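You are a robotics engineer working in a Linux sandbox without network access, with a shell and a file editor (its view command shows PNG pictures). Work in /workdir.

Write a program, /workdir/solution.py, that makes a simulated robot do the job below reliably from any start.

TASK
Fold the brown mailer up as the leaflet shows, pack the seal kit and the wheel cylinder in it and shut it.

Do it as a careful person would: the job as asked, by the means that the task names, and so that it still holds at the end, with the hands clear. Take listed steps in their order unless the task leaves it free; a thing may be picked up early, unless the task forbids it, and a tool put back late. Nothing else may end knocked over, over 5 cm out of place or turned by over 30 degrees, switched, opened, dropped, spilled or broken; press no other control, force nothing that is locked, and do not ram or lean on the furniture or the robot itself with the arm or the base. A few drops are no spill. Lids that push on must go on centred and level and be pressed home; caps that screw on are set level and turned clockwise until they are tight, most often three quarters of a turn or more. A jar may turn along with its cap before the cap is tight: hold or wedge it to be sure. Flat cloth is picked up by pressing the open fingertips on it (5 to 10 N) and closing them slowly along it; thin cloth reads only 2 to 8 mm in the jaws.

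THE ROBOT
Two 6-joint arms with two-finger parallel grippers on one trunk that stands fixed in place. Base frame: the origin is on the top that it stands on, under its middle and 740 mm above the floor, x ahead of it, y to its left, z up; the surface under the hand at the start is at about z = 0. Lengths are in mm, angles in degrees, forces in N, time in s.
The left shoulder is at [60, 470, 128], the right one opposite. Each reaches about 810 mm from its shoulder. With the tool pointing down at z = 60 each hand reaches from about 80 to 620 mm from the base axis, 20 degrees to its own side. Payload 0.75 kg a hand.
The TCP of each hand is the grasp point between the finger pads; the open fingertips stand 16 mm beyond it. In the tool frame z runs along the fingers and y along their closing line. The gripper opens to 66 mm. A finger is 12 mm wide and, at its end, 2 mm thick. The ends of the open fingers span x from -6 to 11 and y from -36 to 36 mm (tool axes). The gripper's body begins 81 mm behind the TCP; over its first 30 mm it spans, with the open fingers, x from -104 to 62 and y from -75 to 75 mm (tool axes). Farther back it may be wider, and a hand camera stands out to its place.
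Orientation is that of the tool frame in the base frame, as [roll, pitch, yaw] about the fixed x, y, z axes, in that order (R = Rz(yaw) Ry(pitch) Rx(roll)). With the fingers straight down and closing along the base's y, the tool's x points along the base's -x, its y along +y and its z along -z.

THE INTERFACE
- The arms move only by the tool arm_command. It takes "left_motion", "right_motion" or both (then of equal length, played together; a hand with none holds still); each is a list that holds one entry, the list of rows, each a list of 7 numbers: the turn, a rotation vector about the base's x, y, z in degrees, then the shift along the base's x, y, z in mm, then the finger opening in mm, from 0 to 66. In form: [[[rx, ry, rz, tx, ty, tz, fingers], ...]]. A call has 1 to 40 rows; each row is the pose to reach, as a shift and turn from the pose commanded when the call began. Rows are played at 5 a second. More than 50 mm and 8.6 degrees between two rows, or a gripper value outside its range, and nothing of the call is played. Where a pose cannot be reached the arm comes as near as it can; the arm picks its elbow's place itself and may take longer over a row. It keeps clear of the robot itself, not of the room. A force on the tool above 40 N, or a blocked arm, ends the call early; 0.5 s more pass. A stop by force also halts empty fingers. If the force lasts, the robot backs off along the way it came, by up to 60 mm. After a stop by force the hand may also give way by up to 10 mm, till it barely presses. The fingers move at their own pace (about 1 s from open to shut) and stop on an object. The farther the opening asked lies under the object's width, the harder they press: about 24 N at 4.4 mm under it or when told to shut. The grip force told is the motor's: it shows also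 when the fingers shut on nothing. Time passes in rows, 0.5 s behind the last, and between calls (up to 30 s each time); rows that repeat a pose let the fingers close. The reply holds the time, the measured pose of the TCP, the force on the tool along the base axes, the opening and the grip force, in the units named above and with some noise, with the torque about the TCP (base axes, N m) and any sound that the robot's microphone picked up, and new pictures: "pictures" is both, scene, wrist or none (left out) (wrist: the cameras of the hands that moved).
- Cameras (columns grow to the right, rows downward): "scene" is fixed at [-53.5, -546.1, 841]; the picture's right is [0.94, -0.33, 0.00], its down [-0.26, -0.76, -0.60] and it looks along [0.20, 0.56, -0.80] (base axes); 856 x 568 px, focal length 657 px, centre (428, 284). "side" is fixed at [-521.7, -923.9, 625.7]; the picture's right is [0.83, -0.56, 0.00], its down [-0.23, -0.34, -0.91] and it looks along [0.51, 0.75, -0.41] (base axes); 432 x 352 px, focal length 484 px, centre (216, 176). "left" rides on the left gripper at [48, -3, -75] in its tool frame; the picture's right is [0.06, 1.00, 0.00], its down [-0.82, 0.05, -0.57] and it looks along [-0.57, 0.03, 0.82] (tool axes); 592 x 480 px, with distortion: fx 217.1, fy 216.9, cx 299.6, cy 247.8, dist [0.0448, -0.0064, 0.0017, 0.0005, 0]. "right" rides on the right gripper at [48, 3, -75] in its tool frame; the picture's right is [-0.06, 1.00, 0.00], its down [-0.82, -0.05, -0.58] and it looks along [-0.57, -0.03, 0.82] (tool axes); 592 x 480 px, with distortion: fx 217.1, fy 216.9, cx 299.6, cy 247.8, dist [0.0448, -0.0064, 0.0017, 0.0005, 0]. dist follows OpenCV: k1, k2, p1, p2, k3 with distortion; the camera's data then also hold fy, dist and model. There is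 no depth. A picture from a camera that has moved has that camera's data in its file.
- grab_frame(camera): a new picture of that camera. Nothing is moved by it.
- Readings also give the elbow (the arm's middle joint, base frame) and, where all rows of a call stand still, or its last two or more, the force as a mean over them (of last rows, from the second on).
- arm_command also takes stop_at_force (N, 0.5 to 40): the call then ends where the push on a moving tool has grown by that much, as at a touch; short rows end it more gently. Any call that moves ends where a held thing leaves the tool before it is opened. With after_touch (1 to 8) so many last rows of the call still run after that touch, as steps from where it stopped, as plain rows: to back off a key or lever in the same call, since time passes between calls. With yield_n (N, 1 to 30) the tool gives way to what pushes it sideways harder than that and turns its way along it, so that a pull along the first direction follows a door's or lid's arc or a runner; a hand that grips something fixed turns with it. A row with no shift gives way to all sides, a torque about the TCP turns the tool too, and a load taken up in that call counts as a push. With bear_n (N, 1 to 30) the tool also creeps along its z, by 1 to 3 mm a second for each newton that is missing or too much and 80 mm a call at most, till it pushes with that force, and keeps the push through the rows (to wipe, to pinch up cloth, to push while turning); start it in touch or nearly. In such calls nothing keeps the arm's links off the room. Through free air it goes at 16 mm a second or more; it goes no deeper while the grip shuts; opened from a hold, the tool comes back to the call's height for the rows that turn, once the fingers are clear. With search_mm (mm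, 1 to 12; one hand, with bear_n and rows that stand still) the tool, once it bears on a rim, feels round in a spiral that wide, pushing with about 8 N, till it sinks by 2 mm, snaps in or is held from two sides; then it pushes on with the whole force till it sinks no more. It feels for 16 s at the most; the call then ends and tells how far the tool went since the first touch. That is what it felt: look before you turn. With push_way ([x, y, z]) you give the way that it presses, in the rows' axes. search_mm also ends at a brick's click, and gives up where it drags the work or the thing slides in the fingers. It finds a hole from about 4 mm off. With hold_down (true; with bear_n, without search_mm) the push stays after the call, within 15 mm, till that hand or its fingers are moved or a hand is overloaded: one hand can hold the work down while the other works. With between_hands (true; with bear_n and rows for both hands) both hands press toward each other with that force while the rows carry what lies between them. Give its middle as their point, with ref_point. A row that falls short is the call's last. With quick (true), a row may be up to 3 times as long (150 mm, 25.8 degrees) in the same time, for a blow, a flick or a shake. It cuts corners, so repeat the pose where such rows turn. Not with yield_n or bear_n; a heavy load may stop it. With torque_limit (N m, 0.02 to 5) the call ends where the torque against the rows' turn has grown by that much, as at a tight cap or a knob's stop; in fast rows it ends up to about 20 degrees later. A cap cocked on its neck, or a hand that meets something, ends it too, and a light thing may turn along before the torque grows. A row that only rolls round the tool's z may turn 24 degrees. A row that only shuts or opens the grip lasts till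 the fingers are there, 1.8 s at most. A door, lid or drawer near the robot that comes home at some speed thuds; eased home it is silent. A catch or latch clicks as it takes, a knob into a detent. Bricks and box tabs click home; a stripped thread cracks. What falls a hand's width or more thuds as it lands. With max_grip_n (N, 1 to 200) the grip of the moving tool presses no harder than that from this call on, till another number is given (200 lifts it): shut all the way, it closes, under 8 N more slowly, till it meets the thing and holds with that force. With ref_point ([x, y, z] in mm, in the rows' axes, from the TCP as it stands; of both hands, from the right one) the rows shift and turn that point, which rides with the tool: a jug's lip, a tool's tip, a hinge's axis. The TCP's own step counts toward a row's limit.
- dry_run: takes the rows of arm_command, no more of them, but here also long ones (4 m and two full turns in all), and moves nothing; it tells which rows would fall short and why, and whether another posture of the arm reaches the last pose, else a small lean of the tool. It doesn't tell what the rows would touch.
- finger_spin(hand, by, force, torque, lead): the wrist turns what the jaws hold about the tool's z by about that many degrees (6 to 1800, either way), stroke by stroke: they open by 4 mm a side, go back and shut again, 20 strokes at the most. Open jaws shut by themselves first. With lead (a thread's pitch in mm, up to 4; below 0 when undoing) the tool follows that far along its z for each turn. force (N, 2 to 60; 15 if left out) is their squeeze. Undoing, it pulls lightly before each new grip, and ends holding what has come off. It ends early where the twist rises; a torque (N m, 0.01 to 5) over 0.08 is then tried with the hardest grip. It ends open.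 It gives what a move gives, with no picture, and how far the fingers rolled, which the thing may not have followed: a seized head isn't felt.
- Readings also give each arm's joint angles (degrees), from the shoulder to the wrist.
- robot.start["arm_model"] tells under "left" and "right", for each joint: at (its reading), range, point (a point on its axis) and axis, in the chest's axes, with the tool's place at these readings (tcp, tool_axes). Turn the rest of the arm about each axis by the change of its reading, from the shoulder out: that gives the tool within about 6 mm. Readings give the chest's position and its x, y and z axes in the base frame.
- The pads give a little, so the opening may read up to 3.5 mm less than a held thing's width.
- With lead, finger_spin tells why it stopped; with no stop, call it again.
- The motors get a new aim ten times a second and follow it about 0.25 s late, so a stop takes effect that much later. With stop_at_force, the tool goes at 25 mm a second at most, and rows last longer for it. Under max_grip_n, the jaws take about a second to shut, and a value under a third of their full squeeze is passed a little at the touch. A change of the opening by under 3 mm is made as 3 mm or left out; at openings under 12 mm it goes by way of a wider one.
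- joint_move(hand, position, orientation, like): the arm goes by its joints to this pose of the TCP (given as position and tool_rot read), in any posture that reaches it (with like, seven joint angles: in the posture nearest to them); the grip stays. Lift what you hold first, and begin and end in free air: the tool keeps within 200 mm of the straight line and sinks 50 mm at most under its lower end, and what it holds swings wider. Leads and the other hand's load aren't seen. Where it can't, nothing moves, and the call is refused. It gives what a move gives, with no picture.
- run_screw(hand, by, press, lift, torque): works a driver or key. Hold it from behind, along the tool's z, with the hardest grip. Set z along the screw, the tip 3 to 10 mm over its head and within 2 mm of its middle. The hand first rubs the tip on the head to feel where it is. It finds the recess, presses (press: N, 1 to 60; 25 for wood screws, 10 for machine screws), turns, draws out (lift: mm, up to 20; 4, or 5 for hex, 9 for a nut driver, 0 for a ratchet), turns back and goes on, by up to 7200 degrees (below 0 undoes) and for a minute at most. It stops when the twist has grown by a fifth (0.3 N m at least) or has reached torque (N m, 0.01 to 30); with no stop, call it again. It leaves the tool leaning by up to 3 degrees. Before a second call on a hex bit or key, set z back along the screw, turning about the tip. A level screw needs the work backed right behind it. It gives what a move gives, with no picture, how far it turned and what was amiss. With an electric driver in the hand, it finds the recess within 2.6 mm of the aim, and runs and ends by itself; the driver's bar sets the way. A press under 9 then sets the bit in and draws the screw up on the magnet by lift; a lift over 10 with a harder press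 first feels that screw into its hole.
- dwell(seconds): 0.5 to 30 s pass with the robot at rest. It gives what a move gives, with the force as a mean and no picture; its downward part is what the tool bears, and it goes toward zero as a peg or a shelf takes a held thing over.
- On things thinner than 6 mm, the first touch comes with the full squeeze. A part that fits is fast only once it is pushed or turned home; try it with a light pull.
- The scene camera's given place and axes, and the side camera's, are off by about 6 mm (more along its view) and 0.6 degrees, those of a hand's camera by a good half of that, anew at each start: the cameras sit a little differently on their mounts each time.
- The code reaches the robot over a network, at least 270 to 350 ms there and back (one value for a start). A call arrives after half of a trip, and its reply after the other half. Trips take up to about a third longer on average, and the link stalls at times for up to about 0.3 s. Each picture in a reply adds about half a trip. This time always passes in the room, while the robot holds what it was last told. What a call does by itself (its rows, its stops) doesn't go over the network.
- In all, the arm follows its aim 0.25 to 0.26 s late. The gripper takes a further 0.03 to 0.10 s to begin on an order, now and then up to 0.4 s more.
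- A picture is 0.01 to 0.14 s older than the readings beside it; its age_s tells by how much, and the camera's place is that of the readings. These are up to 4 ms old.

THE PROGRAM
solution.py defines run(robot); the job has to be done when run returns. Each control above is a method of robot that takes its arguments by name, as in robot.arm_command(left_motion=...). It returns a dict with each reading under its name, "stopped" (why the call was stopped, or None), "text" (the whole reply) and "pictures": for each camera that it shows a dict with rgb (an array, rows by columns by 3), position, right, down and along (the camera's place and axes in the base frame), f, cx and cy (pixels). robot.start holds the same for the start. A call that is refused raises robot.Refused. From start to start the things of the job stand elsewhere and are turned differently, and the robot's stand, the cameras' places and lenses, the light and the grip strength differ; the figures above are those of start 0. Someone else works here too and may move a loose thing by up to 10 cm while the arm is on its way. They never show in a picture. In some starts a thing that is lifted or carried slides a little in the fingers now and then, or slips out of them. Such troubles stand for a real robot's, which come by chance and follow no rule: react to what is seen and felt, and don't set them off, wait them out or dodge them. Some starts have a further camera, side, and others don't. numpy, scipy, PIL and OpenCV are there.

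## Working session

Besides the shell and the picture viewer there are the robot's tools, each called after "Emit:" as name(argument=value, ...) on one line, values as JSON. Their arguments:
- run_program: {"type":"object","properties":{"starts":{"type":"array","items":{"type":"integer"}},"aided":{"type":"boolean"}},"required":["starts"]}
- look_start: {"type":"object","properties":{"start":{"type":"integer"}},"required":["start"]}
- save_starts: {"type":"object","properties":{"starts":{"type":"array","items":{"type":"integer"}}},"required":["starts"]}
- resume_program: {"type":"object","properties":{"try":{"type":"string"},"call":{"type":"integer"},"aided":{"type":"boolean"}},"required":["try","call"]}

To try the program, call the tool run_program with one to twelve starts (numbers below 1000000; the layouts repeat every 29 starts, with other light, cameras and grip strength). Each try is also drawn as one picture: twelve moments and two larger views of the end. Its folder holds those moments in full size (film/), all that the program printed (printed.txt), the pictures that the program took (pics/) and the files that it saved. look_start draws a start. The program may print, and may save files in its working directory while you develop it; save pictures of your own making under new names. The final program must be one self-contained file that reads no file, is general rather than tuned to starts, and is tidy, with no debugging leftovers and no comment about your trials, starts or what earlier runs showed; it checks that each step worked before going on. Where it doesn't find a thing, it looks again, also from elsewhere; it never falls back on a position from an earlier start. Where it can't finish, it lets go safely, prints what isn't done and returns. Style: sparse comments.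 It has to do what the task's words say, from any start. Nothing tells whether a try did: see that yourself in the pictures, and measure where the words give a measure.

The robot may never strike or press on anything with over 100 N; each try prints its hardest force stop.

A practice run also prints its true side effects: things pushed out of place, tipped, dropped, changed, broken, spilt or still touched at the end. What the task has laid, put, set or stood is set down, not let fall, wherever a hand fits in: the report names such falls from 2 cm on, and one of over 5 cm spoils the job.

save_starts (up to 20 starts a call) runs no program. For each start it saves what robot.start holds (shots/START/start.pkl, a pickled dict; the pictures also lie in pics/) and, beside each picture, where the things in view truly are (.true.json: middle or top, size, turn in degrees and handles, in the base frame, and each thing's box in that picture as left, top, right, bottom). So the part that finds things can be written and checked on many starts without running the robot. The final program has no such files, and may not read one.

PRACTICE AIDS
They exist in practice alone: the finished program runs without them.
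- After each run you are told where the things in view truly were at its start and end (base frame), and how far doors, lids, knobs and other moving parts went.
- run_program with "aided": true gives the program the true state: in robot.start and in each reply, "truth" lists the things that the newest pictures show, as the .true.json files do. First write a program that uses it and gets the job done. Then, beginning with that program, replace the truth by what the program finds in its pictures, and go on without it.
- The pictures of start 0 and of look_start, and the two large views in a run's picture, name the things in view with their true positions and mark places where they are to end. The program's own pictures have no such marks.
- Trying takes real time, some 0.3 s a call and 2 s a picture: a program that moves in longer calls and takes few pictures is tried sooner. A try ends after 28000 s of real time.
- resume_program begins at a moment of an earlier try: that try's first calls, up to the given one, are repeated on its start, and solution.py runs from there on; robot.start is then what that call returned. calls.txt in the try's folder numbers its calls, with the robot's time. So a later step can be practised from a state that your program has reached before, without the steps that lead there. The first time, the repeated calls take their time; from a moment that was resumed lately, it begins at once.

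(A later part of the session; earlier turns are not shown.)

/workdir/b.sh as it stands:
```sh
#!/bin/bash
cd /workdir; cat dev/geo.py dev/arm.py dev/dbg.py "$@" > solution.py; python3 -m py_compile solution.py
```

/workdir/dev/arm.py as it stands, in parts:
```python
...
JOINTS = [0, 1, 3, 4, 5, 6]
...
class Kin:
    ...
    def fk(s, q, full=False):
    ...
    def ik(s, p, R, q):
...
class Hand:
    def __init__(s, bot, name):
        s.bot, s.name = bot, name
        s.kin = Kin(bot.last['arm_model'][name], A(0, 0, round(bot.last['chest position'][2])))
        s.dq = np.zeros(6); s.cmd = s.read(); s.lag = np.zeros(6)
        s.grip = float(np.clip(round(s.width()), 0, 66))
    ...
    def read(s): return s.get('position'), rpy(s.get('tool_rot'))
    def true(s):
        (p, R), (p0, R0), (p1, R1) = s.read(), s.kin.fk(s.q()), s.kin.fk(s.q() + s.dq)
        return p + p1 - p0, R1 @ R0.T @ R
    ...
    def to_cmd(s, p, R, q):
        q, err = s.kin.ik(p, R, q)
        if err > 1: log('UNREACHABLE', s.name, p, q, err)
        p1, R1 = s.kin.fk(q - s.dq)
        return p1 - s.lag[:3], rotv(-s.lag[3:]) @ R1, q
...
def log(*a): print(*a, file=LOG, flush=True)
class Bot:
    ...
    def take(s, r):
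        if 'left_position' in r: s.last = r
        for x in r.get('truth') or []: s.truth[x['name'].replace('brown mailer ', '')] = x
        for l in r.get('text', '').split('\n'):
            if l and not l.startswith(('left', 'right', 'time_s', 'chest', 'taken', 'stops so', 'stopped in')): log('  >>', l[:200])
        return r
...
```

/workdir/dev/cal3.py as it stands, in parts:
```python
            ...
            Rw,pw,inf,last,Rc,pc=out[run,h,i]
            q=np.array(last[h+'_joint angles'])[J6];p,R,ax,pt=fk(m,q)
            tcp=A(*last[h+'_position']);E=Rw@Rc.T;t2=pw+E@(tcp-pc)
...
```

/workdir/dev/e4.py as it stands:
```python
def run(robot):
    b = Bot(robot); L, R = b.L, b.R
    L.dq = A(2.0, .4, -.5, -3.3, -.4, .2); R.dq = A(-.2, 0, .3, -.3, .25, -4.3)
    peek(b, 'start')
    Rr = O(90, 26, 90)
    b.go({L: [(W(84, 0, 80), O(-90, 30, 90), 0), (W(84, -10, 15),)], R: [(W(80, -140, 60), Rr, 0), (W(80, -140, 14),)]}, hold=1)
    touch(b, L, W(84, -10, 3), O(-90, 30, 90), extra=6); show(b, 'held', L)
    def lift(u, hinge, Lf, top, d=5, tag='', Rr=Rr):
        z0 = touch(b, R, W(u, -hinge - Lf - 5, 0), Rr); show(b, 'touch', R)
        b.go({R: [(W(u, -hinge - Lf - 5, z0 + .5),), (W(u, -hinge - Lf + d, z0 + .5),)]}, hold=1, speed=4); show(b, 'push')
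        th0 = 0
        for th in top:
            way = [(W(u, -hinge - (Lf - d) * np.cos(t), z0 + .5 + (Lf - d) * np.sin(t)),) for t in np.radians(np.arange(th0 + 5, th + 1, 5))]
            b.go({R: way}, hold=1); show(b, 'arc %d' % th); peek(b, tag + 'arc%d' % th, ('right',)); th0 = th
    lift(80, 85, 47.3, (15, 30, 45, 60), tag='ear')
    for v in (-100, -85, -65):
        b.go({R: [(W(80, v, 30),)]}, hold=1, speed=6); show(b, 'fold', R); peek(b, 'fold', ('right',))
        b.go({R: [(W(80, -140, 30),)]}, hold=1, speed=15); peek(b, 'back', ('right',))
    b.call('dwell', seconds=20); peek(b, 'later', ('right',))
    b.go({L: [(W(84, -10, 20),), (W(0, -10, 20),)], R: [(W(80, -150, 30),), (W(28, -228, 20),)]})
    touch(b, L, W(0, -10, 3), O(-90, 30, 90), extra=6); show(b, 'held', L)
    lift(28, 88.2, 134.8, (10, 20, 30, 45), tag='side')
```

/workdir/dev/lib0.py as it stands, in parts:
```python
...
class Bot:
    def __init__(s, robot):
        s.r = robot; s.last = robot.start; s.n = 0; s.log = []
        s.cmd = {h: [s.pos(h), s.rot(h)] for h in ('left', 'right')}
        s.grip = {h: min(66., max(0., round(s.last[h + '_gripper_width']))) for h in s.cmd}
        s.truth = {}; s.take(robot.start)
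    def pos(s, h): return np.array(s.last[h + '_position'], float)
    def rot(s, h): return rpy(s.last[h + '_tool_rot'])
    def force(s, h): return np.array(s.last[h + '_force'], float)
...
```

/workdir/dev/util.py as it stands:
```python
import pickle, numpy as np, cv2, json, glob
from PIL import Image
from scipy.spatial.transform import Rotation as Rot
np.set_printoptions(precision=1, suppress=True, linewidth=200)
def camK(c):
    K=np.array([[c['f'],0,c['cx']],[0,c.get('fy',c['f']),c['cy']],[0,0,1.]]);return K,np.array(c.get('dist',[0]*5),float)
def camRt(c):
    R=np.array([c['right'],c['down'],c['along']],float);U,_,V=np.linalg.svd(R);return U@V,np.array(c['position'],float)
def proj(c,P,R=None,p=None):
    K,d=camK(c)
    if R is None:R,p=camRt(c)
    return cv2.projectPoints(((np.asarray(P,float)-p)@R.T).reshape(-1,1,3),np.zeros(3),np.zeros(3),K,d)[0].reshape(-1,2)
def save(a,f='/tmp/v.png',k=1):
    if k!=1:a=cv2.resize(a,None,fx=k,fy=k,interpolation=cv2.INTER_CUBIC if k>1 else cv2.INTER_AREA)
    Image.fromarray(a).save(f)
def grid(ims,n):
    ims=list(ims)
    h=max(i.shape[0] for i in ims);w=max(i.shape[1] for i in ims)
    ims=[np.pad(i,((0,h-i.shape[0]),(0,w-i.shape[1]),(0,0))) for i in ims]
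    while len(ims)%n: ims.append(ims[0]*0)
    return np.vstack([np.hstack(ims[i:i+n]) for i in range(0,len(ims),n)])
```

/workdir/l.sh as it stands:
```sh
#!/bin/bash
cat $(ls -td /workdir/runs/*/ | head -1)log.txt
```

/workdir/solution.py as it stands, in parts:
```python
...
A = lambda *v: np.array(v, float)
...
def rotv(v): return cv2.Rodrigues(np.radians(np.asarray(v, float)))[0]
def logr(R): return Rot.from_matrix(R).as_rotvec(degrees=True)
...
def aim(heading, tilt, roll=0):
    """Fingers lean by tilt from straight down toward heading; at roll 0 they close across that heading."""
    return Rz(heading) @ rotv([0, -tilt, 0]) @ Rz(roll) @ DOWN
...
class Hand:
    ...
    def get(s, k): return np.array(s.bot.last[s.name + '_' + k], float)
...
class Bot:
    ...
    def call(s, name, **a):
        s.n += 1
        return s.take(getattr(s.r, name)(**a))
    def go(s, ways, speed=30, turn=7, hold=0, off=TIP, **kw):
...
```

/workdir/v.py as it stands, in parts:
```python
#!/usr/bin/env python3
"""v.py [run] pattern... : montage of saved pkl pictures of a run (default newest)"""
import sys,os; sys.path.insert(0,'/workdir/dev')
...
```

Emit:
run_program(starts=[0], aided=true)

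```text
start 0: the program crashed; ended at 83 s after 43 calls; force stops 0; side effects: parcel is still touched; picture: runs/006_start0/film.png
truly, at the start (base frame, mm): brown mailer middle [159.0, 145.0, 2.0], turned -79.0 degrees; seal kit middle [77.0, -302.0, 20.0], turned 164.0 degrees; brown mailer inside top [163.0, 146.0, 3.0], turned -79.0 degrees; wheel cylinder middle [104.0, -210.0, 25.0], turned 164.0 degrees; brown mailer right lid wing middle [341.0, 77.0, 2.0], turned to 0.0 degrees (shut 90.0, open 0.0); brown mailer right back ear middle [260.0, 55.0, 2.0], turned to 0.0 degrees (shut 90.0, open 0.0); brown mailer lid middle [322.0, 176.0, 2.0], turned to -0.0 degrees (shut 90.0, open 0.0); brown mailer tuck flap middle [399.0, 191.0, 2.0], turned to -0.0 degrees (shut 90.0, open 0.0); brown mailer back wall middle [241.0, 161.0, 2.0], turned to -0.0 degrees (shut 90.0, open 0.0); blue shorts middle [345.0, -374.0, 33.0], its own corners (two of the hem, then the upper outer ends) [[337.0, -426.0, 1.0], [454.0, -421.0, 1.0], [468.0, -313.0, 3.0], [319.0, -286.0, 3.0]], the middle of its top edge [424.0, -358.0, 1.0], 18% lying open; box leaflet middle [577.0, 127.0, 133.0], turned -96.0 degrees; brown mailer right outer wall middle [182.0, 26.0, 2.0], turned to -0.0 degrees (shut 90.0, open 0.0); brown mailer right wall top middle [188.0, -9.0, 2.0], turned to -0.0 degrees (shut 90.0, open 0.0); brown mailer right inner wall middle [195.0, -43.0, 2.0], turned to -0.0 degrees (shut 90.0, open 0.0); brown mailer left lid wing middle [303.0, 275.0, 2.0], turned to 0.0 degrees (shut 90.0, open 0.0); brown mailer left back ear middle [220.0, 266.0, 2.0], turned to 0.0 degrees (shut 90.0, open 0.0)
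truly, at the end (base frame, mm): brown mailer middle [161.0, 139.0, 2.0], turned -79.0 degrees; seal kit middle [77.0, -302.0, 20.0], turned 164.0 degrees; brown mailer inside top [165.0, 140.0, 3.0], turned -79.0 degrees; wheel cylinder middle [104.0, -210.0, 25.0], turned 164.0 degrees; brown mailer back wall middle [244.0, 155.0, 2.0], turned to 0.0 degrees (shut 90.0, open 0.0); brown mailer front wall middle [79.0, 123.0, 2.0], turned to 0.0 degrees (shut 90.0, open 0.0); brown mailer right inner wall middle [198.0, -49.0, 2.0], turned to -0.0 degrees (shut 90.0, open 0.0); brown mailer right outer wall middle [185.0, 20.0, 2.0], turned to 0.0 degrees (shut 90.0, open 0.0); brown mailer left outer wall middle [138.0, 257.0, 2.0], turned to 0.0 degrees (shut 90.0, open 0.0); brown mailer right back ear middle [263.0, 49.0, 2.0], turned to 0.1 degrees (shut 90.0, open 0.0); brown mailer right front ear middle [101.0, 17.0, 2.0], turned to 0.0 degrees (shut 90.0, open 0.0); brown mailer left back ear middle [222.0, 260.0, 2.0], turned to 0.1 degrees (shut 90.0, open 0.0); brown mailer right wall top middle [192.0, -15.0, 2.0], turned to -0.0 degrees (shut 90.0, open 0.0); brown mailer left front ear middle [60.0, 228.0, 2.0], turned to 0.0 degrees (shut 90.0, open 0.0); brown mailer lid middle [325.0, 171.0, 2.0], turned to 0.0 degrees (shut 90.0, open 0.0); brown mailer left wall top middle [131.0, 293.0, 2.0], turned to -0.0 degrees (shut 90.0, open 0.0)
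truly, parts that move: brown mailer right lid wing turns from 90 (shut) to 0 (open) degrees: 0 at the start, 0 to 0.1 on the way, 0.1 at the end; brown mailer right back ear turns from 90 (shut) to 0 (open) degrees: 0 at the start, 0 to 0.1 on the way, 0.1 at the end; brown mailer lid turns from 90 (shut) to 0 (open) degrees: -0 at the start, -0 to -0 on the way, 0 at the end; brown mailer tuck flap turns from 90 (shut) to 0 (open) degrees: -0 at the start, -0 to -0 on the way, -0 at the end; brown mailer back wall turns from 90 (shut) to 0 (open) degrees: -0 at the start, -0 to -0 on the way, 0 at the end; brown mailer right outer wall turns from 90 (shut) to 0 (open) degrees: -0 at the start, -0 to -0 on the way, 0 at the end; brown mailer right wall top turns from 90 (shut) to 0 (open) degrees: -0 at the start, -0 to -0 on the way, -0 at the end; brown mailer right inner wall turns from 90 (shut) to 0 (open) degrees: -0 at the start, -0 to -0 on the way, -0 at the end
Traceback (most recent call last):
  File "solution.py", line 226, in run
    lift(28, 88.2, 134.8, (10, 20, 30, 45), tag='side')
    ~~~~^^^^^^^^^^^^^^^^^^^^^^^^^^^^^^^^^^^^^^^^^^^^^^^
  File "solution.py", line 213, in lift
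    z0 = touch(b, R, W(u, -hinge - Lf - 5, 0), Rr); show(b, 'touch', R)
  File "solution.py", line 201, in touch
    b.go({h: [(p + A(0, 0, 9), R)]}, off=off, hold=1); b.settle({h: (p + A(0, 0, 7), R)}, off=off, tol=.5)
                                                       ~~~~~~~~^^^^^^^^^^^^^^^^^^^^^^^^^^^^^^^^^^^^^^^^^^^
  File "solution.py", line 182, in settle
    s.go(bad, off=off, hold=1)
    ~~~~^^^^^^^^^^^^^^^^^^^^^^
  File "solution.py", line 170, in go
    r = s.call('arm_command', **a)
  File "solution.py", line 160, in call
    return s.take(getattr(s.r, name)(**a))
                  ~~~~~~~~~~~~~~~~~~^^^^^
Refused: row 4 steps farther than a row can; nothing moved
```

```bash
cd /workdir; ./l.sh; ./v.py w=320 n=4 arc
```

```text
1 start t 0.0 ([159.0, 145.0, 2.0], 11.0, 0) {}
UNREACHABLE right [286.4 -29.5 100.3] [ 54.   22.9  86.4  25.3  62.3 175. ] 6.132335714288086
UNREACHABLE right [281.9 -20.6  95.1] [ 55.3  23.2  87.2  25.4  59.2 175. ] 26.29983041787818
UNREACHABLE right [277.3 -11.7  89.9] [ 56.6  23.5  87.9  25.2  56.2 175. ] 47.09706772527589
UNREACHABLE right [272.7  -2.6  84.7] [ 58.1  23.9  88.4  24.6  53.2 175. ] 68.71519301102227
UNREACHABLE right [268.2   6.4  79.5] [ 59.6  24.5  88.6  23.7  50.5 175. ] 91.34745136770354
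UNREACHABLE right [263.6  15.6  74.4] [ 61.1  25.2  88.5  22.3  47.9 175. ] 115.17283352895822
UNREACHABLE right [263.6  15.6  51.4] [ 61.1  27.   90.2  23.6  44.6 175. ] 109.97118106140437
UNREACHABLE right [263.6  15.6  28.4] [ 61.1  29.2  91.6  25.1  41.5 175. ] 104.3313598028529
7 held l tip [ 86.9 -17.7   3.4] err [ 4.4 -6.5 10.2] F [-2.3  5.4 14.9] w 0.0
UNREACHABLE right [263.6  15.8  27.6] [ 61.2  29.3  91.5  25.2  41.4 175. ] 4.982637447498116
UNREACHABLE right [263.4  16.2  26.9] [ 61.2  29.4  91.5  25.2  41.3 175. ] 21.516005792812013
UNREACHABLE right [263.3  16.6  26.2] [ 61.2  29.5  91.4  25.2  41.2 175. ] 38.051704306516925
UNREACHABLE right [263.2  17.   25.5] [ 61.2  29.6  91.4  25.2  41.2 175. ] 54.588524418024804
UNREACHABLE right [263.2  17.4  24.8] [ 61.3  29.7  91.3  25.3  41.1 175. ] 71.12524646786295
UNREACHABLE right [263.1  17.8  24.1] [ 61.3  29.9  91.3  25.3  41.  175. ] 87.66065382829048
UNREACHABLE right [263.1  18.2  23.4] [ 61.3  30.   91.2  25.3  41.  175. ] 104.19354680150545
UNREACHABLE right [286.4 -30.2  91.7] [ 54.1  24.2  85.8  24.6  63.  175. ] 3.424943211948511
UNREACHABLE right [282.6 -22.2  80. ] [ 55.2  24.9  87.3  25.3  59.1 175. ] 18.868297387088077
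UNREACHABLE right [278.7 -14.2  68.2] [ 56.3  25.7  88.5  25.8  55.2 175. ] 34.592150091383786
UNREACHABLE right [274.8  -6.2  56.5] [ 57.4  26.6  89.6  26.1  51.4 175. ] 50.74420182222448
UNREACHABLE right [270.9   1.9  44.8] [ 58.7  27.6  90.4  26.2  47.7 175. ] 67.49914702419214
UNREACHABLE right [267.   10.   33.1] [ 60.   28.8  91.   26.   44.1 175. ] 85.06342042405534
UNREACHABLE right [263.1  18.2  21.4] [ 61.3  30.2  91.3  25.4  40.7 175. ] 103.67830307021607
UNREACHABLE right [284.7 -25.8  85.5] [ 54.3  24.4  87.1  26.1  60.3 175. ] 5.775190624108189
UNREACHABLE right [280.4 -17.1  72.7] [ 55.6  25.2  88.6  26.6  56.2 175. ] 23.674179477998727
UNREACHABLE right [276.1  -8.4  59.8] [ 56.9  26.2  89.7  26.8  52.  175. ] 42.160411220226266
UNREACHABLE right [271.7   0.4  47. ] [ 58.3  27.3  90.6  26.7  48.1 175. ] 61.468409102845065
UNREACHABLE right [267.4   9.3  34.2] [ 59.8  28.7  91.1  26.3  44.3 175. ] 81.87115208100292
UNREACHABLE right [263.1  18.2  21.4] [ 61.3  30.2  91.3  25.4  40.7 175. ] 103.6783030702139
UNREACHABLE right [283.8 -22.8  79.3] [ 54.4  24.8  88.   27.4  58.4 175. ] 5.603305547492507
UNREACHABLE right [279.7 -14.7  67.7] [ 55.7  25.6  89.3  27.6  54.6 175. ] 23.35001919395221
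UNREACHABLE right [275.5  -6.5  56.1] [ 57.   26.5  90.2  27.6  50.9 175. ] 41.8035582788391
UNREACHABLE right [271.4   1.7  44.5] [ 58.4  27.5  90.9  27.3  47.3 175. ] 61.18034111073835
UNREACHABLE right [267.2   9.9  32.9] [ 59.8  28.8  91.2  26.6  43.9 175. ] 81.72042535207629
UNREACHABLE right [263.1  18.2  21.4] [ 61.3  30.2  91.3  25.4  40.7 175. ] 103.67830307021086
UNREACHABLE right [271.    2.2  38.3] [ 58.1  27.7  92.7  30.3  44.7 175. ] 7.706168887394577
UNREACHABLE right [270.1   3.9  35.2] [ 58.4  28.   92.7  30.   43.9 175. ] 17.438122552080642
UNREACHABLE right [269.2   5.7  32.1] [ 58.8  28.4  92.7  29.7  43.2 175. ] 27.318810601797093
UNREACHABLE right [268.3   7.4  29. ] [ 59.2  28.7  92.7  29.3  42.5 175. ] 37.35174924360619
UNREACHABLE right [267.4   9.2  25.9] [ 59.5  29.1  92.6  28.9  41.9 175. ] 47.53923897848104
UNREACHABLE right [266.5  11.   22.8] [ 59.9  29.5  92.5  28.4  41.3 175. ] 57.88224077182572
UNREACHABLE right [265.6  12.8  19.7] [ 60.2  29.9  92.4  27.9  40.7 175. ] 68.38026545246822
UNREACHABLE right [264.8  14.6  16.6] [ 60.6  30.4  92.2  27.4  40.2 175. ] 79.03128218775149
UNREACHABLE right [263.9  16.4  13.5] [ 61.   30.8  92.   26.9  39.7 175. ] 89.83165207057814
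UNREACHABLE right [263.1  18.2  10.4] [ 61.3  31.3  91.8  26.3  39.3 175. ] 100.77609265660644
12 touch r tip [  82.5 -148.6   13.6] err [  6.1 -12.2  16.7] F [2.7 3.2 5.8] w 0.0
13 push l tip [ 86.8 -17.8   3.3] err [ 4.4 -6.5 10.1] F [-2.5  2.2 15.1] w 0.0
13 push r tip [  78.  -156.    11.6] err [  4.6 -28.3  -2.5] F [-3.4 -5.9 -5.4] w 0.0
14 arc 15 l tip [ 86.8 -17.8   3.3] err [ 4.4 -6.5 10.1] F [-2.7  3.4 15.5] w 0.0
14 arc 15 r tip [  78.6 -158.1   15. ] err [  5.8 -31.2  -9.8] F [ 0.  -2.1 -8.2] w 0.0
15 eararc15 t 26.1 ([161.0, 142.0, 2.0], 11.0, 0) {}
16 arc 30 l tip [ 85.5 -14.4   3.3] err [ 4.4 -6.5 10.1] F [-3.4  3.2 15.1] w 0.0
16 arc 30 r tip [  78.  -154.7   22.2] err [  5.4 -32.  -12.9] F [ 3.9  8.  -4.9] w 0.0
17 eararc30 t 28.0 ([161.0, 142.0, 2.0], 11.0, 0) {}
18 arc 45 l tip [ 85.5 -14.4   3.3] err [ 4.4 -6.5 10.1] F [-3.9  2.7 14.4] w 0.0
18 arc 45 r tip [  78.8 -149.9   31.5] err [  6.7 -33.8 -12.4] F [-2.2 -2.8 -6.2] w 0.0
19 eararc45 t 30.2 ([161.0, 142.0, 2.0], 11.0, 0) {}
20 arc 60 l tip [ 85.5 -14.4   3.3] err [ 4.4 -6.5 10.1] F [-2.3  2.2 14.9] w 0.0
20 arc 60 r tip [  79.3 -149.5   32.3] err [  8.8 -41.8 -18.3] F [-1.8 -1.  -5.9] w 0.0
21 eararc60 t 31.7 ([161.0, 142.0, 2.0], 11.0, 0) {}
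22 fold r tip [  81.8 -143.1   28.8] err [ 10.8 -41.4  -1. ] F [ -6.1 -10.4   3. ] w 0.0
23 fold t 34.1 ([161.0, 142.0, 2.0], 11.0, 0) {}
25 back t 36.2 ([161.0, 142.0, 2.0], 11.0, 0) {}
26 fold r tip [  82.7 -128.9   27.6] err [ 11.8 -42.   -2.3] F [ -7.8 -14.6   0.1] w 0.0
27 fold t 39.7 ([161.0, 142.0, 2.0], 11.0, 0) {}
29 back t 42.1 ([161.0, 142.0, 2.0], 11.0, 0) {}
30 fold r tip [  83.7 -126.8   27.5] err [ 16.4 -59.1  -2.3] F [ -8.4 -14.7  -0.3] w 0.0
31 fold t 45.6 ([161.0, 142.0, 2.0], 11.0, 0) {}
33 back t 48.4 ([161.0, 142.0, 2.0], 11.0, 0) {}
35 later t 69.8 ([161.0, 141.0, 2.0], 11.0, 0) {}
41 held l tip [ -1.  -17.1   4. ] err [ 0.6 -6.7 10.7] F [ 0.3  6.8 15.6] w 0.0
UNREACHABLE right [231.6 -85.3  27.2] [ 57.8  13.6 117.9  33.2  33.3 175. ] 15.725018722796875
UNREACHABLE right [231.5 -85.1  25.9] [ 57.8  13.8 118.   33.4  33.1 175. ] 33.428766539242375
UNREACHABLE right [231.4 -84.9  24.7] [ 57.8  14.  118.   33.5  32.9 175. ] 51.121783722525244
UNREACHABLE right [231.4 -84.7  23.4] [ 57.8  14.2 118.1  33.7  32.7 175. ] 68.80222506492609
UNREACHABLE right [234.9 -98.3  23.1] [ 54.8  12.6 122.1  43.1  31.4 175. ] 21.07445248026938
UNREACHABLE right [231.4 -84.7  21.4] [ 57.8  14.4 118.2  34.1  32.4 175. ] 67.79837526231641
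```

View /tmp/v.png

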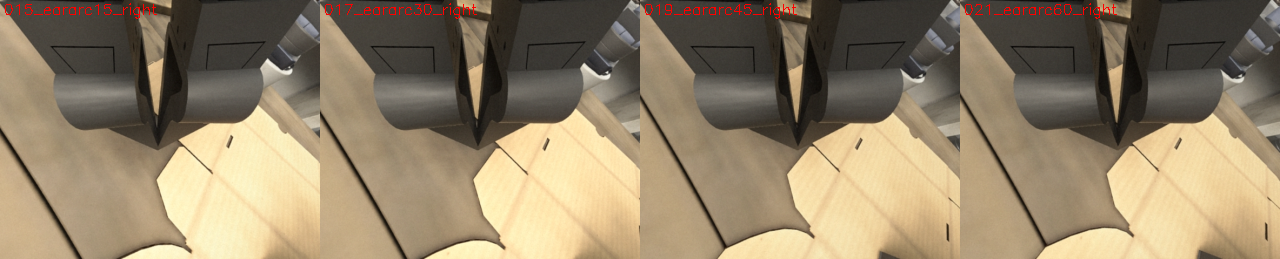

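```bash
cd /workdir; python3 - <<'E'
s=open('dev/arm.py').read()
s=s.replace("if err > 1: log('UNREACHABLE', s.name, p, q, err)","if err > 1: raise ValueError('unreachable %s %s %s' % (s.name, p, q))")
open('dev/arm.py','w').write(s)
E
cat > mock.py <<'E'
#!/usr/bin/env python3
"""mock.py START: run solution.py on ideal kinematics (no physics) to catch unreachable poses"""
import sys,os,pickle,json,glob,runpy,numpy as np,shutil
s=int(sys.argv[1]);os.makedirs('/tmp/mock',exist_ok=True);os.chdir('/tmp/mock')
G=runpy.run_path('/workdir/solution.py');globals().update({k:G[k] for k in('Kin','A','rotv','logr','rpy','Rot','JOINTS')})
st=pickle.load(open(f'/workdir/shots/{s}/start.pkl','rb'))
T={t['name']:t for f in glob.glob(f'/workdir/shots/{s}/pics/*.true.json') for t in json.load(open(f))['things']}
class M:
    class Refused(Exception):pass
    def __init__(s):
        s.start=dict(st,truth=list(T.values()));s.s={k:v for k,v in s.start.items() if k not in('pictures','text')}
        s.k={h:Kin(st['arm_model'][h],A(0,0,128)) for h in('left','right')};s.q={h:s.k[h].q0 for h in s.k};s.hist={h:[] for h in s.k}
    def arm_command(s,**a):
        for h in s.k:
            if h+'_motion' not in a: continue
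            p0,R0=s.k[h].fk(s.q[h]);pp,RR=p0,R0
            for r in a[h+'_motion'][0]:
                p,R=p0+r[3:6],rotv(r[:3])@R0
                assert np.linalg.norm(p-pp)<50 and np.linalg.norm(logr(R@RR.T))<8.6,('row too long',h,p-pp,logr(R@RR.T));pp,RR=p,R
                s.q[h],e=s.k[h].ik(p,R,s.q[h]);s.hist[h].append(s.q[h])
            q=np.zeros(7);q[JOINTS]=s.q[h]
            s.s.update({h+'_position':p,h+'_tool_rot':Rot.from_matrix(R).as_euler('xyz',degrees=True),h+'_joint angles':q,h+'_gripper_width':r[6]})
        s.s=dict(s.s);return s.s
    def dwell(s,**a): return s.s
    def grab_frame(s,camera): return dict(truth=s.start['truth'],pictures={})
m=M()
try: G['run'](m);print('mock ok')
except Exception as e:
    import traceback;tb=traceback.extract_tb(e.__traceback__);print('FAIL',repr(e),[(t.name,t.lineno,t.line[:110]) for t in tb[1:3]])
for h,v in m.hist.items():
    if v:print(h,np.min(v,0).round(),np.max(v,0).round(),'maxstep',np.abs(np.diff(v,axis=0)).max(0).round())
E
chmod +x mock.py
sed -i 's/Rr = O(90, 26, 90)/Rr = O(90, 26, -90)/; s/O(-90, 30, 90)/O(-70, 0, 0)/g' dev/e4.py; ./b.sh dev/e4.py; ./mock.py 0
```

```text
mock ok
left [54.  5. 63.  0. 49.  0.] [ 71.  24. 119.   3.  93.  48.] maxstep [4. 3. 8. 0. 5. 6.]
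right [43. 11. 70.  2. 31. 23.] [ 66.  39. 117.  36.  86.  50.] maxstep [2. 4. 7. 3. 4. 3.]
```

Emit:
run_program(starts=[0], aided=true)

```text
start 0: the program ran to its end; ended at 91 s after 55 calls; force stops 1, the hardest at 40 N; side effects: parcel is still touched; picture: runs/007_start0/film.png
truly, at the start (base frame, mm): brown mailer middle [159.0, 145.0, 2.0], turned -79.0 degrees; seal kit middle [77.0, -302.0, 20.0], turned 164.0 degrees; brown mailer inside top [163.0, 146.0, 3.0], turned -79.0 degrees; wheel cylinder middle [104.0, -210.0, 25.0], turned 164.0 degrees; brown mailer right lid wing middle [341.0, 77.0, 2.0], turned to 0.0 degrees (shut 90.0, open 0.0); brown mailer right back ear middle [260.0, 55.0, 2.0], turned to 0.0 degrees (shut 90.0, open 0.0); brown mailer lid middle [322.0, 176.0, 2.0], turned to -0.0 degrees (shut 90.0, open 0.0); brown mailer tuck flap middle [399.0, 191.0, 2.0], turned to -0.0 degrees (shut 90.0, open 0.0); brown mailer back wall middle [241.0, 161.0, 2.0], turned to -0.0 degrees (shut 90.0, open 0.0); blue shorts middle [345.0, -374.0, 33.0], its own corners (two of the hem, then the upper outer ends) [[337.0, -426.0, 1.0], [454.0, -421.0, 1.0], [468.0, -313.0, 3.0], [319.0, -286.0, 3.0]], the middle of its top edge [424.0, -358.0, 1.0], 18% lying open; box leaflet middle [577.0, 127.0, 133.0], turned -96.0 degrees; brown mailer right outer wall middle [182.0, 26.0, 2.0], turned to -0.0 degrees (shut 90.0, open 0.0); brown mailer right wall top middle [188.0, -9.0, 2.0], turned to -0.0 degrees (shut 90.0, open 0.0); brown mailer right inner wall middle [195.0, -43.0, 2.0], turned to -0.0 degrees (shut 90.0, open 0.0); brown mailer left lid wing middle [303.0, 275.0, 2.0], turned to 0.0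 degrees (shut 90.0, open 0.0); brown mailer left back ear middle [220.0, 266.0, 2.0], turned to 0.0 degrees (shut 90.0, open 0.0)
truly, at the end (base frame, mm): brown mailer middle [165.0, 143.0, 2.0], turned -79.0 degrees; seal kit middle [77.0, -302.0, 20.0], turned 164.0 degrees; brown mailer inside top [169.0, 144.0, 3.0], turned -79.0 degrees; wheel cylinder middle [104.0, -210.0, 25.0], turned 164.0 degrees; brown mailer back wall middle [247.0, 160.0, 2.0], turned to 0.0 degrees (shut 90.0, open 0.0); brown mailer front wall middle [83.0, 127.0, 2.0], turned to 0.0 degrees (shut 90.0, open 0.0); brown mailer right inner wall middle [203.0, -45.0, 2.0], turned to 0.0 degrees (shut 90.0, open 0.0); brown mailer right wall top middle [196.0, -10.0, 2.0], turned to 0.1 degrees (shut 90.0, open 0.0); brown mailer right outer wall middle [189.0, 25.0, 2.0], turned to 0.1 degrees (shut 90.0, open 0.0); brown mailer right back ear middle [267.0, 54.0, 2.0], turned to 0.1 degrees (shut 90.0, open 0.0); brown mailer right front ear middle [105.0, 22.0, 2.0], turned to 0.0 degrees (shut 90.0, open 0.0); brown mailer left outer wall middle [141.0, 262.0, 2.0], turned to 0.0 degrees (shut 90.0, open 0.0); brown mailer left back ear middle [225.0, 265.0, 2.0], turned to 0.1 degrees (shut 90.0, open 0.0); brown mailer left front ear middle [63.0, 233.0, 2.0], turned to 0.0 degrees (shut 90.0, open 0.0); brown mailer lid middle [328.0, 176.0, 2.0], turned to 0.0 degrees (shut 90.0, open 0.0); brown mailer left wall top middle [134.0, 297.0, 2.0], turned to -0.0 degrees (shut 90.0, open 0.0)
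truly, parts that move: brown mailer right lid wing turns from 90 (shut) to 0 (open) degrees: 0 at the start, 0 to 0.2 on the way, 0.1 at the end; brown mailer right back ear turns from 90 (shut) to 0 (open) degrees: 0 at the start, 0 to 0.1 on the way, 0.1 at the end; brown mailer lid turns from 90 (shut) to 0 (open) degrees: -0 at the start, -0 to 0.1 on the way, 0 at the end; brown mailer tuck flap turns from 90 (shut) to 0 (open) degrees: -0 at the start, -0 to -0 on the way, -0 at the end; brown mailer back wall turns from 90 (shut) to 0 (open) degrees: -0 at the start, -0 to -0 on the way, 0 at the end; brown mailer right outer wall turns from 90 (shut) to 0 (open) degrees: -0 at the start, -0 to 0.1 on the way, 0.1 at the end; brown mailer right wall top turns from 90 (shut) to 0 (open) degrees: -0 at the start, -0 to 0.1 on the way, 0.1 at the end; brown mailer right inner wall turns from 90 (shut) to 0 (open) degrees: -0 at the start, -0 to -0 on the way, 0 at the end
```

```bash
cd /workdir; ./l.sh | grep -v "arc .. l"; ./v.py w=320 n=4 arc
```

```text
1 start t 0.0 ([159.0, 145.0, 2.0], 11.0, 0) {}
7 held l tip [ 84.4 -13.9   3.8] err [ 1.  -3.6 10.7] F [-1.1  5.  21.3] w 0.0
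12 touch r tip [  81.5 -134.9    2.6] err [1.  2.5 6.6] F [ -2.8 -10.7   6.9] w 0.0
13 push l tip [ 85.3 -13.5   3.7] err [ 2.1 -3.  10.7] F [-1.1 10.9 20.5] w 0.0
13 push r tip [  86.2 -134.5    3. ] err [ 7.6 -5.8 -0.1] F [-11.8 -36.9   2.5] w 0.0
14 arc 15 r tip [  85.  -136.6    3.8] err [  7.2  -9.2 -10.3] F [-10.6 -36.2  -3.2] w 0.0
15 eararc15 t 21.0 ([160.0, 143.0, 2.0], 11.0, 0) {}
16 arc 30 r tip [  76.6 -122.8   12.7] err [ -2.8  -1.4 -11.5] F [ -6.2 -11.3  -1.4] w 0.0
17 eararc30 t 23.1 ([164.0, 144.0, 2.0], 11.0, 0) {}
18 arc 45 r tip [  74.1 -115.2   25.6] err [-5.5 -1.  -7.4] F [-13.7 -27.1  -3.7] w 0.0
19 eararc45 t 25.3 ([164.0, 144.0, 2.0], 11.0, 0) {}
20 arc 60 r tip [  73.7 -101.8   38.3] err [-6.8  3.2 -1.5] F [-12.9 -21.7  -1.2] w 0.0
21 eararc60 t 27.4 ([164.0, 144.0, 2.0], 11.0, 0) {}
22 fold r tip [ 72.9 -94.4  35.7] err [-7.9  4.2  5.7] F [-12.6 -21.    5.2] w 0.0
23 fold t 29.3 ([164.0, 144.0, 2.0], 11.0, 0) {}
25 back t 31.4 ([164.0, 143.0, 2.0], 11.0, 0) {}
STOPPED stopped in row 11 (right hand): the force on the tool passed its limit at 40 N (the readings are from after the stop) (hand on the other arm); the commanded pose is now the measured one
26 fold r tip [ 79. -83.  40.] err [0. 0. 0.] F [0.  0.3 0.1] w 0.0
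27 fold t 35.1 ([164.0, 144.0, 2.0], 11.0, 0) {}
29 back t 37.5 ([164.0, 144.0, 2.0], 11.0, 0) {}
30 fold r tip [ 83.7 -77.9  41.4] err [  6.1 -12.2  11.4] F [ -8.6 -24.6   3.1] w 0.0
31 fold t 41.2 ([165.0, 144.0, 2.0], 11.0, 0) {}
33 back t 44.0 ([165.0, 144.0, 2.0], 11.0, 0) {}
35 later t 65.4 ([165.0, 144.0, 2.0], 11.0, 0) {}
41 held l tip [ -1.  -10.    3.9] err [-1.2 -0.1 10.8] F [-1.3  3.7 32.7] w 0.0
46 touch r tip [  30.1 -224.7    0.9] err [1.4 3.5 4.9] F [ 0.4 -0.5 11. ] w 0.0
47 push l tip [ -0.9 -10.5   3.9] err [-1.  -0.5 10.8] F [-1.8  6.9 28.8] w 0.0
47 push r tip [  31.1 -224.2    0.6] err [ 4.2 -5.4 -0.8] F [ -7.4 -23.8   8.5] w 0.0
48 arc 10 r tip [  27.7 -219.8    8.3] err [  0.7  -3.3 -15.6] F [ 1.4  0.8 -8.5] w 0.0
49 sidearc10 t 84.8 ([165.0, 144.0, 2.0], 11.0, 0) {}
50 arc 20 r tip [  27.9 -213.4   29.2] err [  0.7  -2.8 -16.6] F [-0.3 -0.6 -8.8] w 0.0
51 sidearc20 t 86.7 ([165.0, 144.0, 2.0], 11.0, 0) {}
52 arc 30 r tip [  27.7 -203.6   48.9] err [  0.5  -2.5 -17.4] F [ 0.1 -1.3 -9.1] w 0.0
53 sidearc30 t 88.6 ([165.0, 144.0, 2.0], 11.0, 0) {}
54 arc 45 r tip [  28.8 -182.3   78.4] err [  1.4  -1.7 -14.8] F [-1.8 -3.6 -7.6] w 0.0
55 sidearc45 t 90.8 ([165.0, 143.0, 2.0], 11.0, 0) {}
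```

View /tmp/v.png

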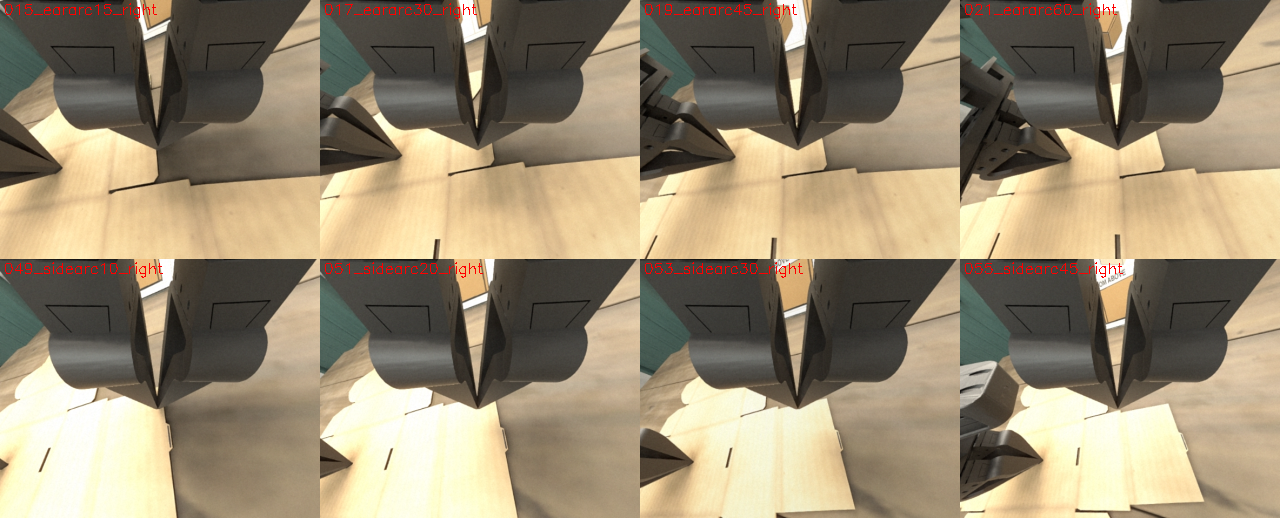

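```bash
cd /workdir; cat > dev/e5.py <<'E'
def run(robot):
    b = Bot(robot); L, R = b.L, b.R
    rng = np.random.default_rng(0); T = []
    def rec(tag):
        T.append((tag, b.last['time_s'], {h.name: (h.cmd, h.read(), h.q(), h.get('force'), h.get('torque')) for h in (L, R)}))
    rec('start')
    for k in range(5):
        g = {}
        for h, s in ((L, 1), (R, -1)):
            g[h] = [(A(rng.uniform(150, 300), s * rng.uniform(110, 200), rng.uniform(70, 140)), aim(-s * rng.uniform(20, 100), rng.uniform(0, 45), s * rng.uniform(0, 60)), 0)]
        b.go(g, hold=1); rec('big')
        for i in range(4):
            sg = {h: rng.choice([-1, 1], 6) for h in (L, R)}
            for step in (.2, .3, .5, .5, 1.):
                a = {}
                for h in (L, R):
                    q, _ = h.kin.ik(*h.cmd, h.q()); p, Rr = h.kin.fk(q + sg[h] * step)
                    a[h.name + '_motion'] = [[[*map(float, logr(Rr @ h.cmd[1].T)), *map(float, p - h.cmd[0]), 0.]]]; h.cmd = p, Rr
                b.call('arm_command', **a); rec('step')
            b.call('dwell', seconds=2); rec('dwell')
    pickle.dump(T, open('trace.pkl', 'wb'))
E
./b.sh dev/e5.py; cat > dev/id1.py <<'E'
import sys,glob,pickle,runpy,os
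os.chdir('/tmp');G=runpy.run_path('/workdir/solution.py');globals().update(G)
import cv2
np.set_printoptions(precision=2,suppress=True,linewidth=200)
ims=[]
for run in sys.argv[1:]:
  run=glob.glob('/workdir/runs/'+run+'*')[0]
  T=pickle.load(open(run+'/trace.pkl','rb'));st=pickle.load(open('/workdir/shots/%s/start.pkl'%run.split('start')[-1],'rb'))
  for h in('left','right'):
    k=Kin(st['arm_model'][h],A(0,0,128));E=[];TQ=[];Q=[]
    for tag,t,d in T:
        cmd,rd,q,F,M=d[h];qc,_=k.ik(*cmd,q);qm,_=k.ik(*rd,q);J=k.fk(qm,True)[2]
        TQ.append(J[:3].T@F*180/np.pi/1000+J[3:].T@M);E.append(qc-qm);Q.append(qm)
    E,TQ,Q=map(np.array,(E,TQ,Q))
    print(h,'K Nm/deg',A(*[np.polyfit(E[:,j],TQ[:,j],1)[0] for j in range(6)]),'corr',A(*[np.corrcoef(E[:,j],TQ[:,j])[0,1] for j in range(6)]))
    print(' e 5%',np.percentile(E,5,axis=0),'95%',np.percentile(E,95,axis=0))
    row=[]
    for j in range(6):
        im=np.full((200,220,3),255,np.uint8);cv2.line(im,(0,100),(220,100),(200,200,200));cv2.line(im,(110,0),(110,200),(200,200,200));cv2.rectangle(im,(0,0),(219,199),(0,0,0))
        for i in range(1,len(T)):
            c={'big':(255,0,0),'step':(0,0,255),'dwell':(0,160,0)}[T[i][0]]
            cv2.circle(im,(int(110+np.clip(Q[i,j]-Q[i-1,j],-1.3,1.3)*80),int(100-E[i,j]*60)),2,c,-1)
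        row.append(im)
    ims.append(np.hstack(row))
cv2.imwrite('/tmp/v.png',np.vstack(ims)[...,::-1])
E
```

```text
(no output)
```

Emit:
run_program(starts=[9])

```text
start 9: the program ran to its end; ended at 178 s after 125 calls; force stops 0; side effects: none; picture: runs/008_start9/film.png
truly, at the start (base frame, mm): brown mailer middle [158.0, 263.0, 2.0], turned -98.0 degrees; seal kit middle [113.0, -164.0, 20.0], turned 24.0 degrees; brown mailer inside top [162.0, 262.0, 3.0], turned -98.0 degrees; wheel cylinder middle [152.0, -252.0, 25.0], turned 24.0 degrees; blue shorts middle [345.0, -374.0, 33.0], its own corners (two of the hem, then the upper outer ends) [[337.0, -426.0, 1.0], [454.0, -421.0, 1.0], [468.0, -313.0, 3.0], [319.0, -286.0, 3.0]], the middle of its top edge [424.0, -358.0, 1.0], 18% lying open; brown mailer left lid wing middle [337.0, 339.0, 2.0], turned to 0.0 degrees (shut 90.0, open 0.0); brown mailer left back ear middle [255.0, 357.0, 2.0], turned to 0.0 degrees (shut 90.0, open 0.0); brown mailer lid middle [323.0, 239.0, 2.0], turned to -0.0 degrees (shut 90.0, open 0.0); brown mailer back wall middle [241.0, 251.0, 2.0], turned to -0.0 degrees (shut 90.0, open 0.0); brown mailer left outer wall middle [175.0, 382.0, 2.0], turned to -0.0 degrees (shut 90.0, open 0.0); brown mailer left wall top middle [181.0, 418.0, 2.0], turned to -0.0 degrees (shut 90.0, open 0.0); brown mailer left inner wall middle [186.0, 453.0, 2.0], turned to -0.0 degrees (shut 90.0, open 0.0); brown mailer tuck flap middle [401.0, 228.0, 2.0], turned to -0.0 degrees (shut 90.0, open 0.0); brown mailer left front ear middle [92.0, 381.0, 2.0], turned to -0.0 degrees (shut 90.0, open 0.0); brown mailer right lid wing middle [308.0,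 139.0, 2.0], turned to 0.0 degrees (shut 90.0, open 0.0); brown mailer right back ear middle [224.0, 144.0, 2.0], turned to 0.0 degrees (shut 90.0, open 0.0)
truly, at the end (base frame, mm): brown mailer middle [158.0, 263.0, 2.0], turned -98.0 degrees; seal kit middle [113.0, -164.0, 20.0], turned 24.0 degrees; brown mailer inside top [162.0, 262.0, 3.0], turned -98.0 degrees; wheel cylinder middle [152.0, -252.0, 25.0], turned 24.0 degrees; goods board middle [132.0, -205.0, 6.0], turned 24.0 degrees; brown mailer right back ear middle [224.0, 144.0, 2.0], turned to 0.0 degrees (shut 90.0, open 0.0); brown mailer right outer wall middle [141.0, 143.0, 2.0], turned to -0.0 degrees (shut 90.0, open 0.0); brown mailer back wall middle [241.0, 251.0, 2.0], turned to -0.0 degrees (shut 90.0, open 0.0); brown mailer right lid wing middle [308.0, 139.0, 2.0], turned to 0.0 degrees (shut 90.0, open 0.0); brown mailer right wall top middle [136.0, 107.0, 2.0], turned to -0.0 degrees (shut 90.0, open 0.0); brown mailer right inner wall middle [131.0, 73.0, 2.0], turned to -0.0 degrees (shut 90.0, open 0.0); brown mailer lid middle [323.0, 239.0, 2.0], turned to -0.0 degrees (shut 90.0, open 0.0); brown mailer right front ear middle [61.0, 168.0, 2.0], turned to -0.0 degrees (shut 90.0, open 0.0); brown mailer front wall middle [75.0, 275.0, 2.0], turned to 0.0 degrees (shut 90.0, open 0.0); brown mailer left back ear middle [255.0, 357.0, 2.0], turned to 0.0 degrees (shut 90.0, open 0.0); brown mailer tuck flap middle [401.0, 228.0, 2.0], turned to -0.0 degrees (shut 90.0, open 0.0)
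truly, parts that move: brown mailer left lid wing turns from 90 (shut) to 0 (open) degrees: 0 at the start, 0 to 0 on the way, 0 at the end; brown mailer left back ear turns from 90 (shut) to 0 (open) degrees: 0 at the start, 0 to 0 on the way, 0 at the end; brown mailer lid turns from 90 (shut) to 0 (open) degrees: -0 at the start, -0 to -0 on the way, -0 at the end; brown mailer back wall turns from 90 (shut) to 0 (open) degrees: -0 at the start, -0 to -0 on the way, -0 at the end; brown mailer left outer wall turns from 90 (shut) to 0 (open) degrees: -0 at the start, -0 to -0 on the way, -0 at the end; brown mailer left wall top turns from 90 (shut) to 0 (open) degrees: -0 at the start, -0 to -0 on the way, -0 at the end; brown mailer left inner wall turns from 90 (shut) to 0 (open) degrees: -0 at the start, -0 to -0 on the way, -0 at the end; brown mailer tuck flap turns from 90 (shut) to 0 (open) degrees: -0 at the start, -0 to -0 on the way, -0 at the end
```

```bash
cd /workdir; python3 dev/id1.py 008
```

```text
left K Nm/deg [-0.45 -1.02 -5.99 -0.07 -0.4   0.02] corr [-0.23 -0.48 -0.9  -0.1  -0.14  0.12]
 e 5% [-0.96 -0.74 -0.99 -0.03 -1.19 -2.03] 95% [-0.01  1.12  0.17  1.61  0.28 -0.21]
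right K Nm/deg [-0.39 -1.41 -7.45  0.23 -1.24 -0.05] corr [-0.34 -0.68 -0.92  0.32 -0.25 -0.4 ]
 e 5% [-0.62 -1.09 -0.85 -0.66 -0.72 -1.31] 95% [0.59 1.11 0.23 1.24 0.3  0.78]
```

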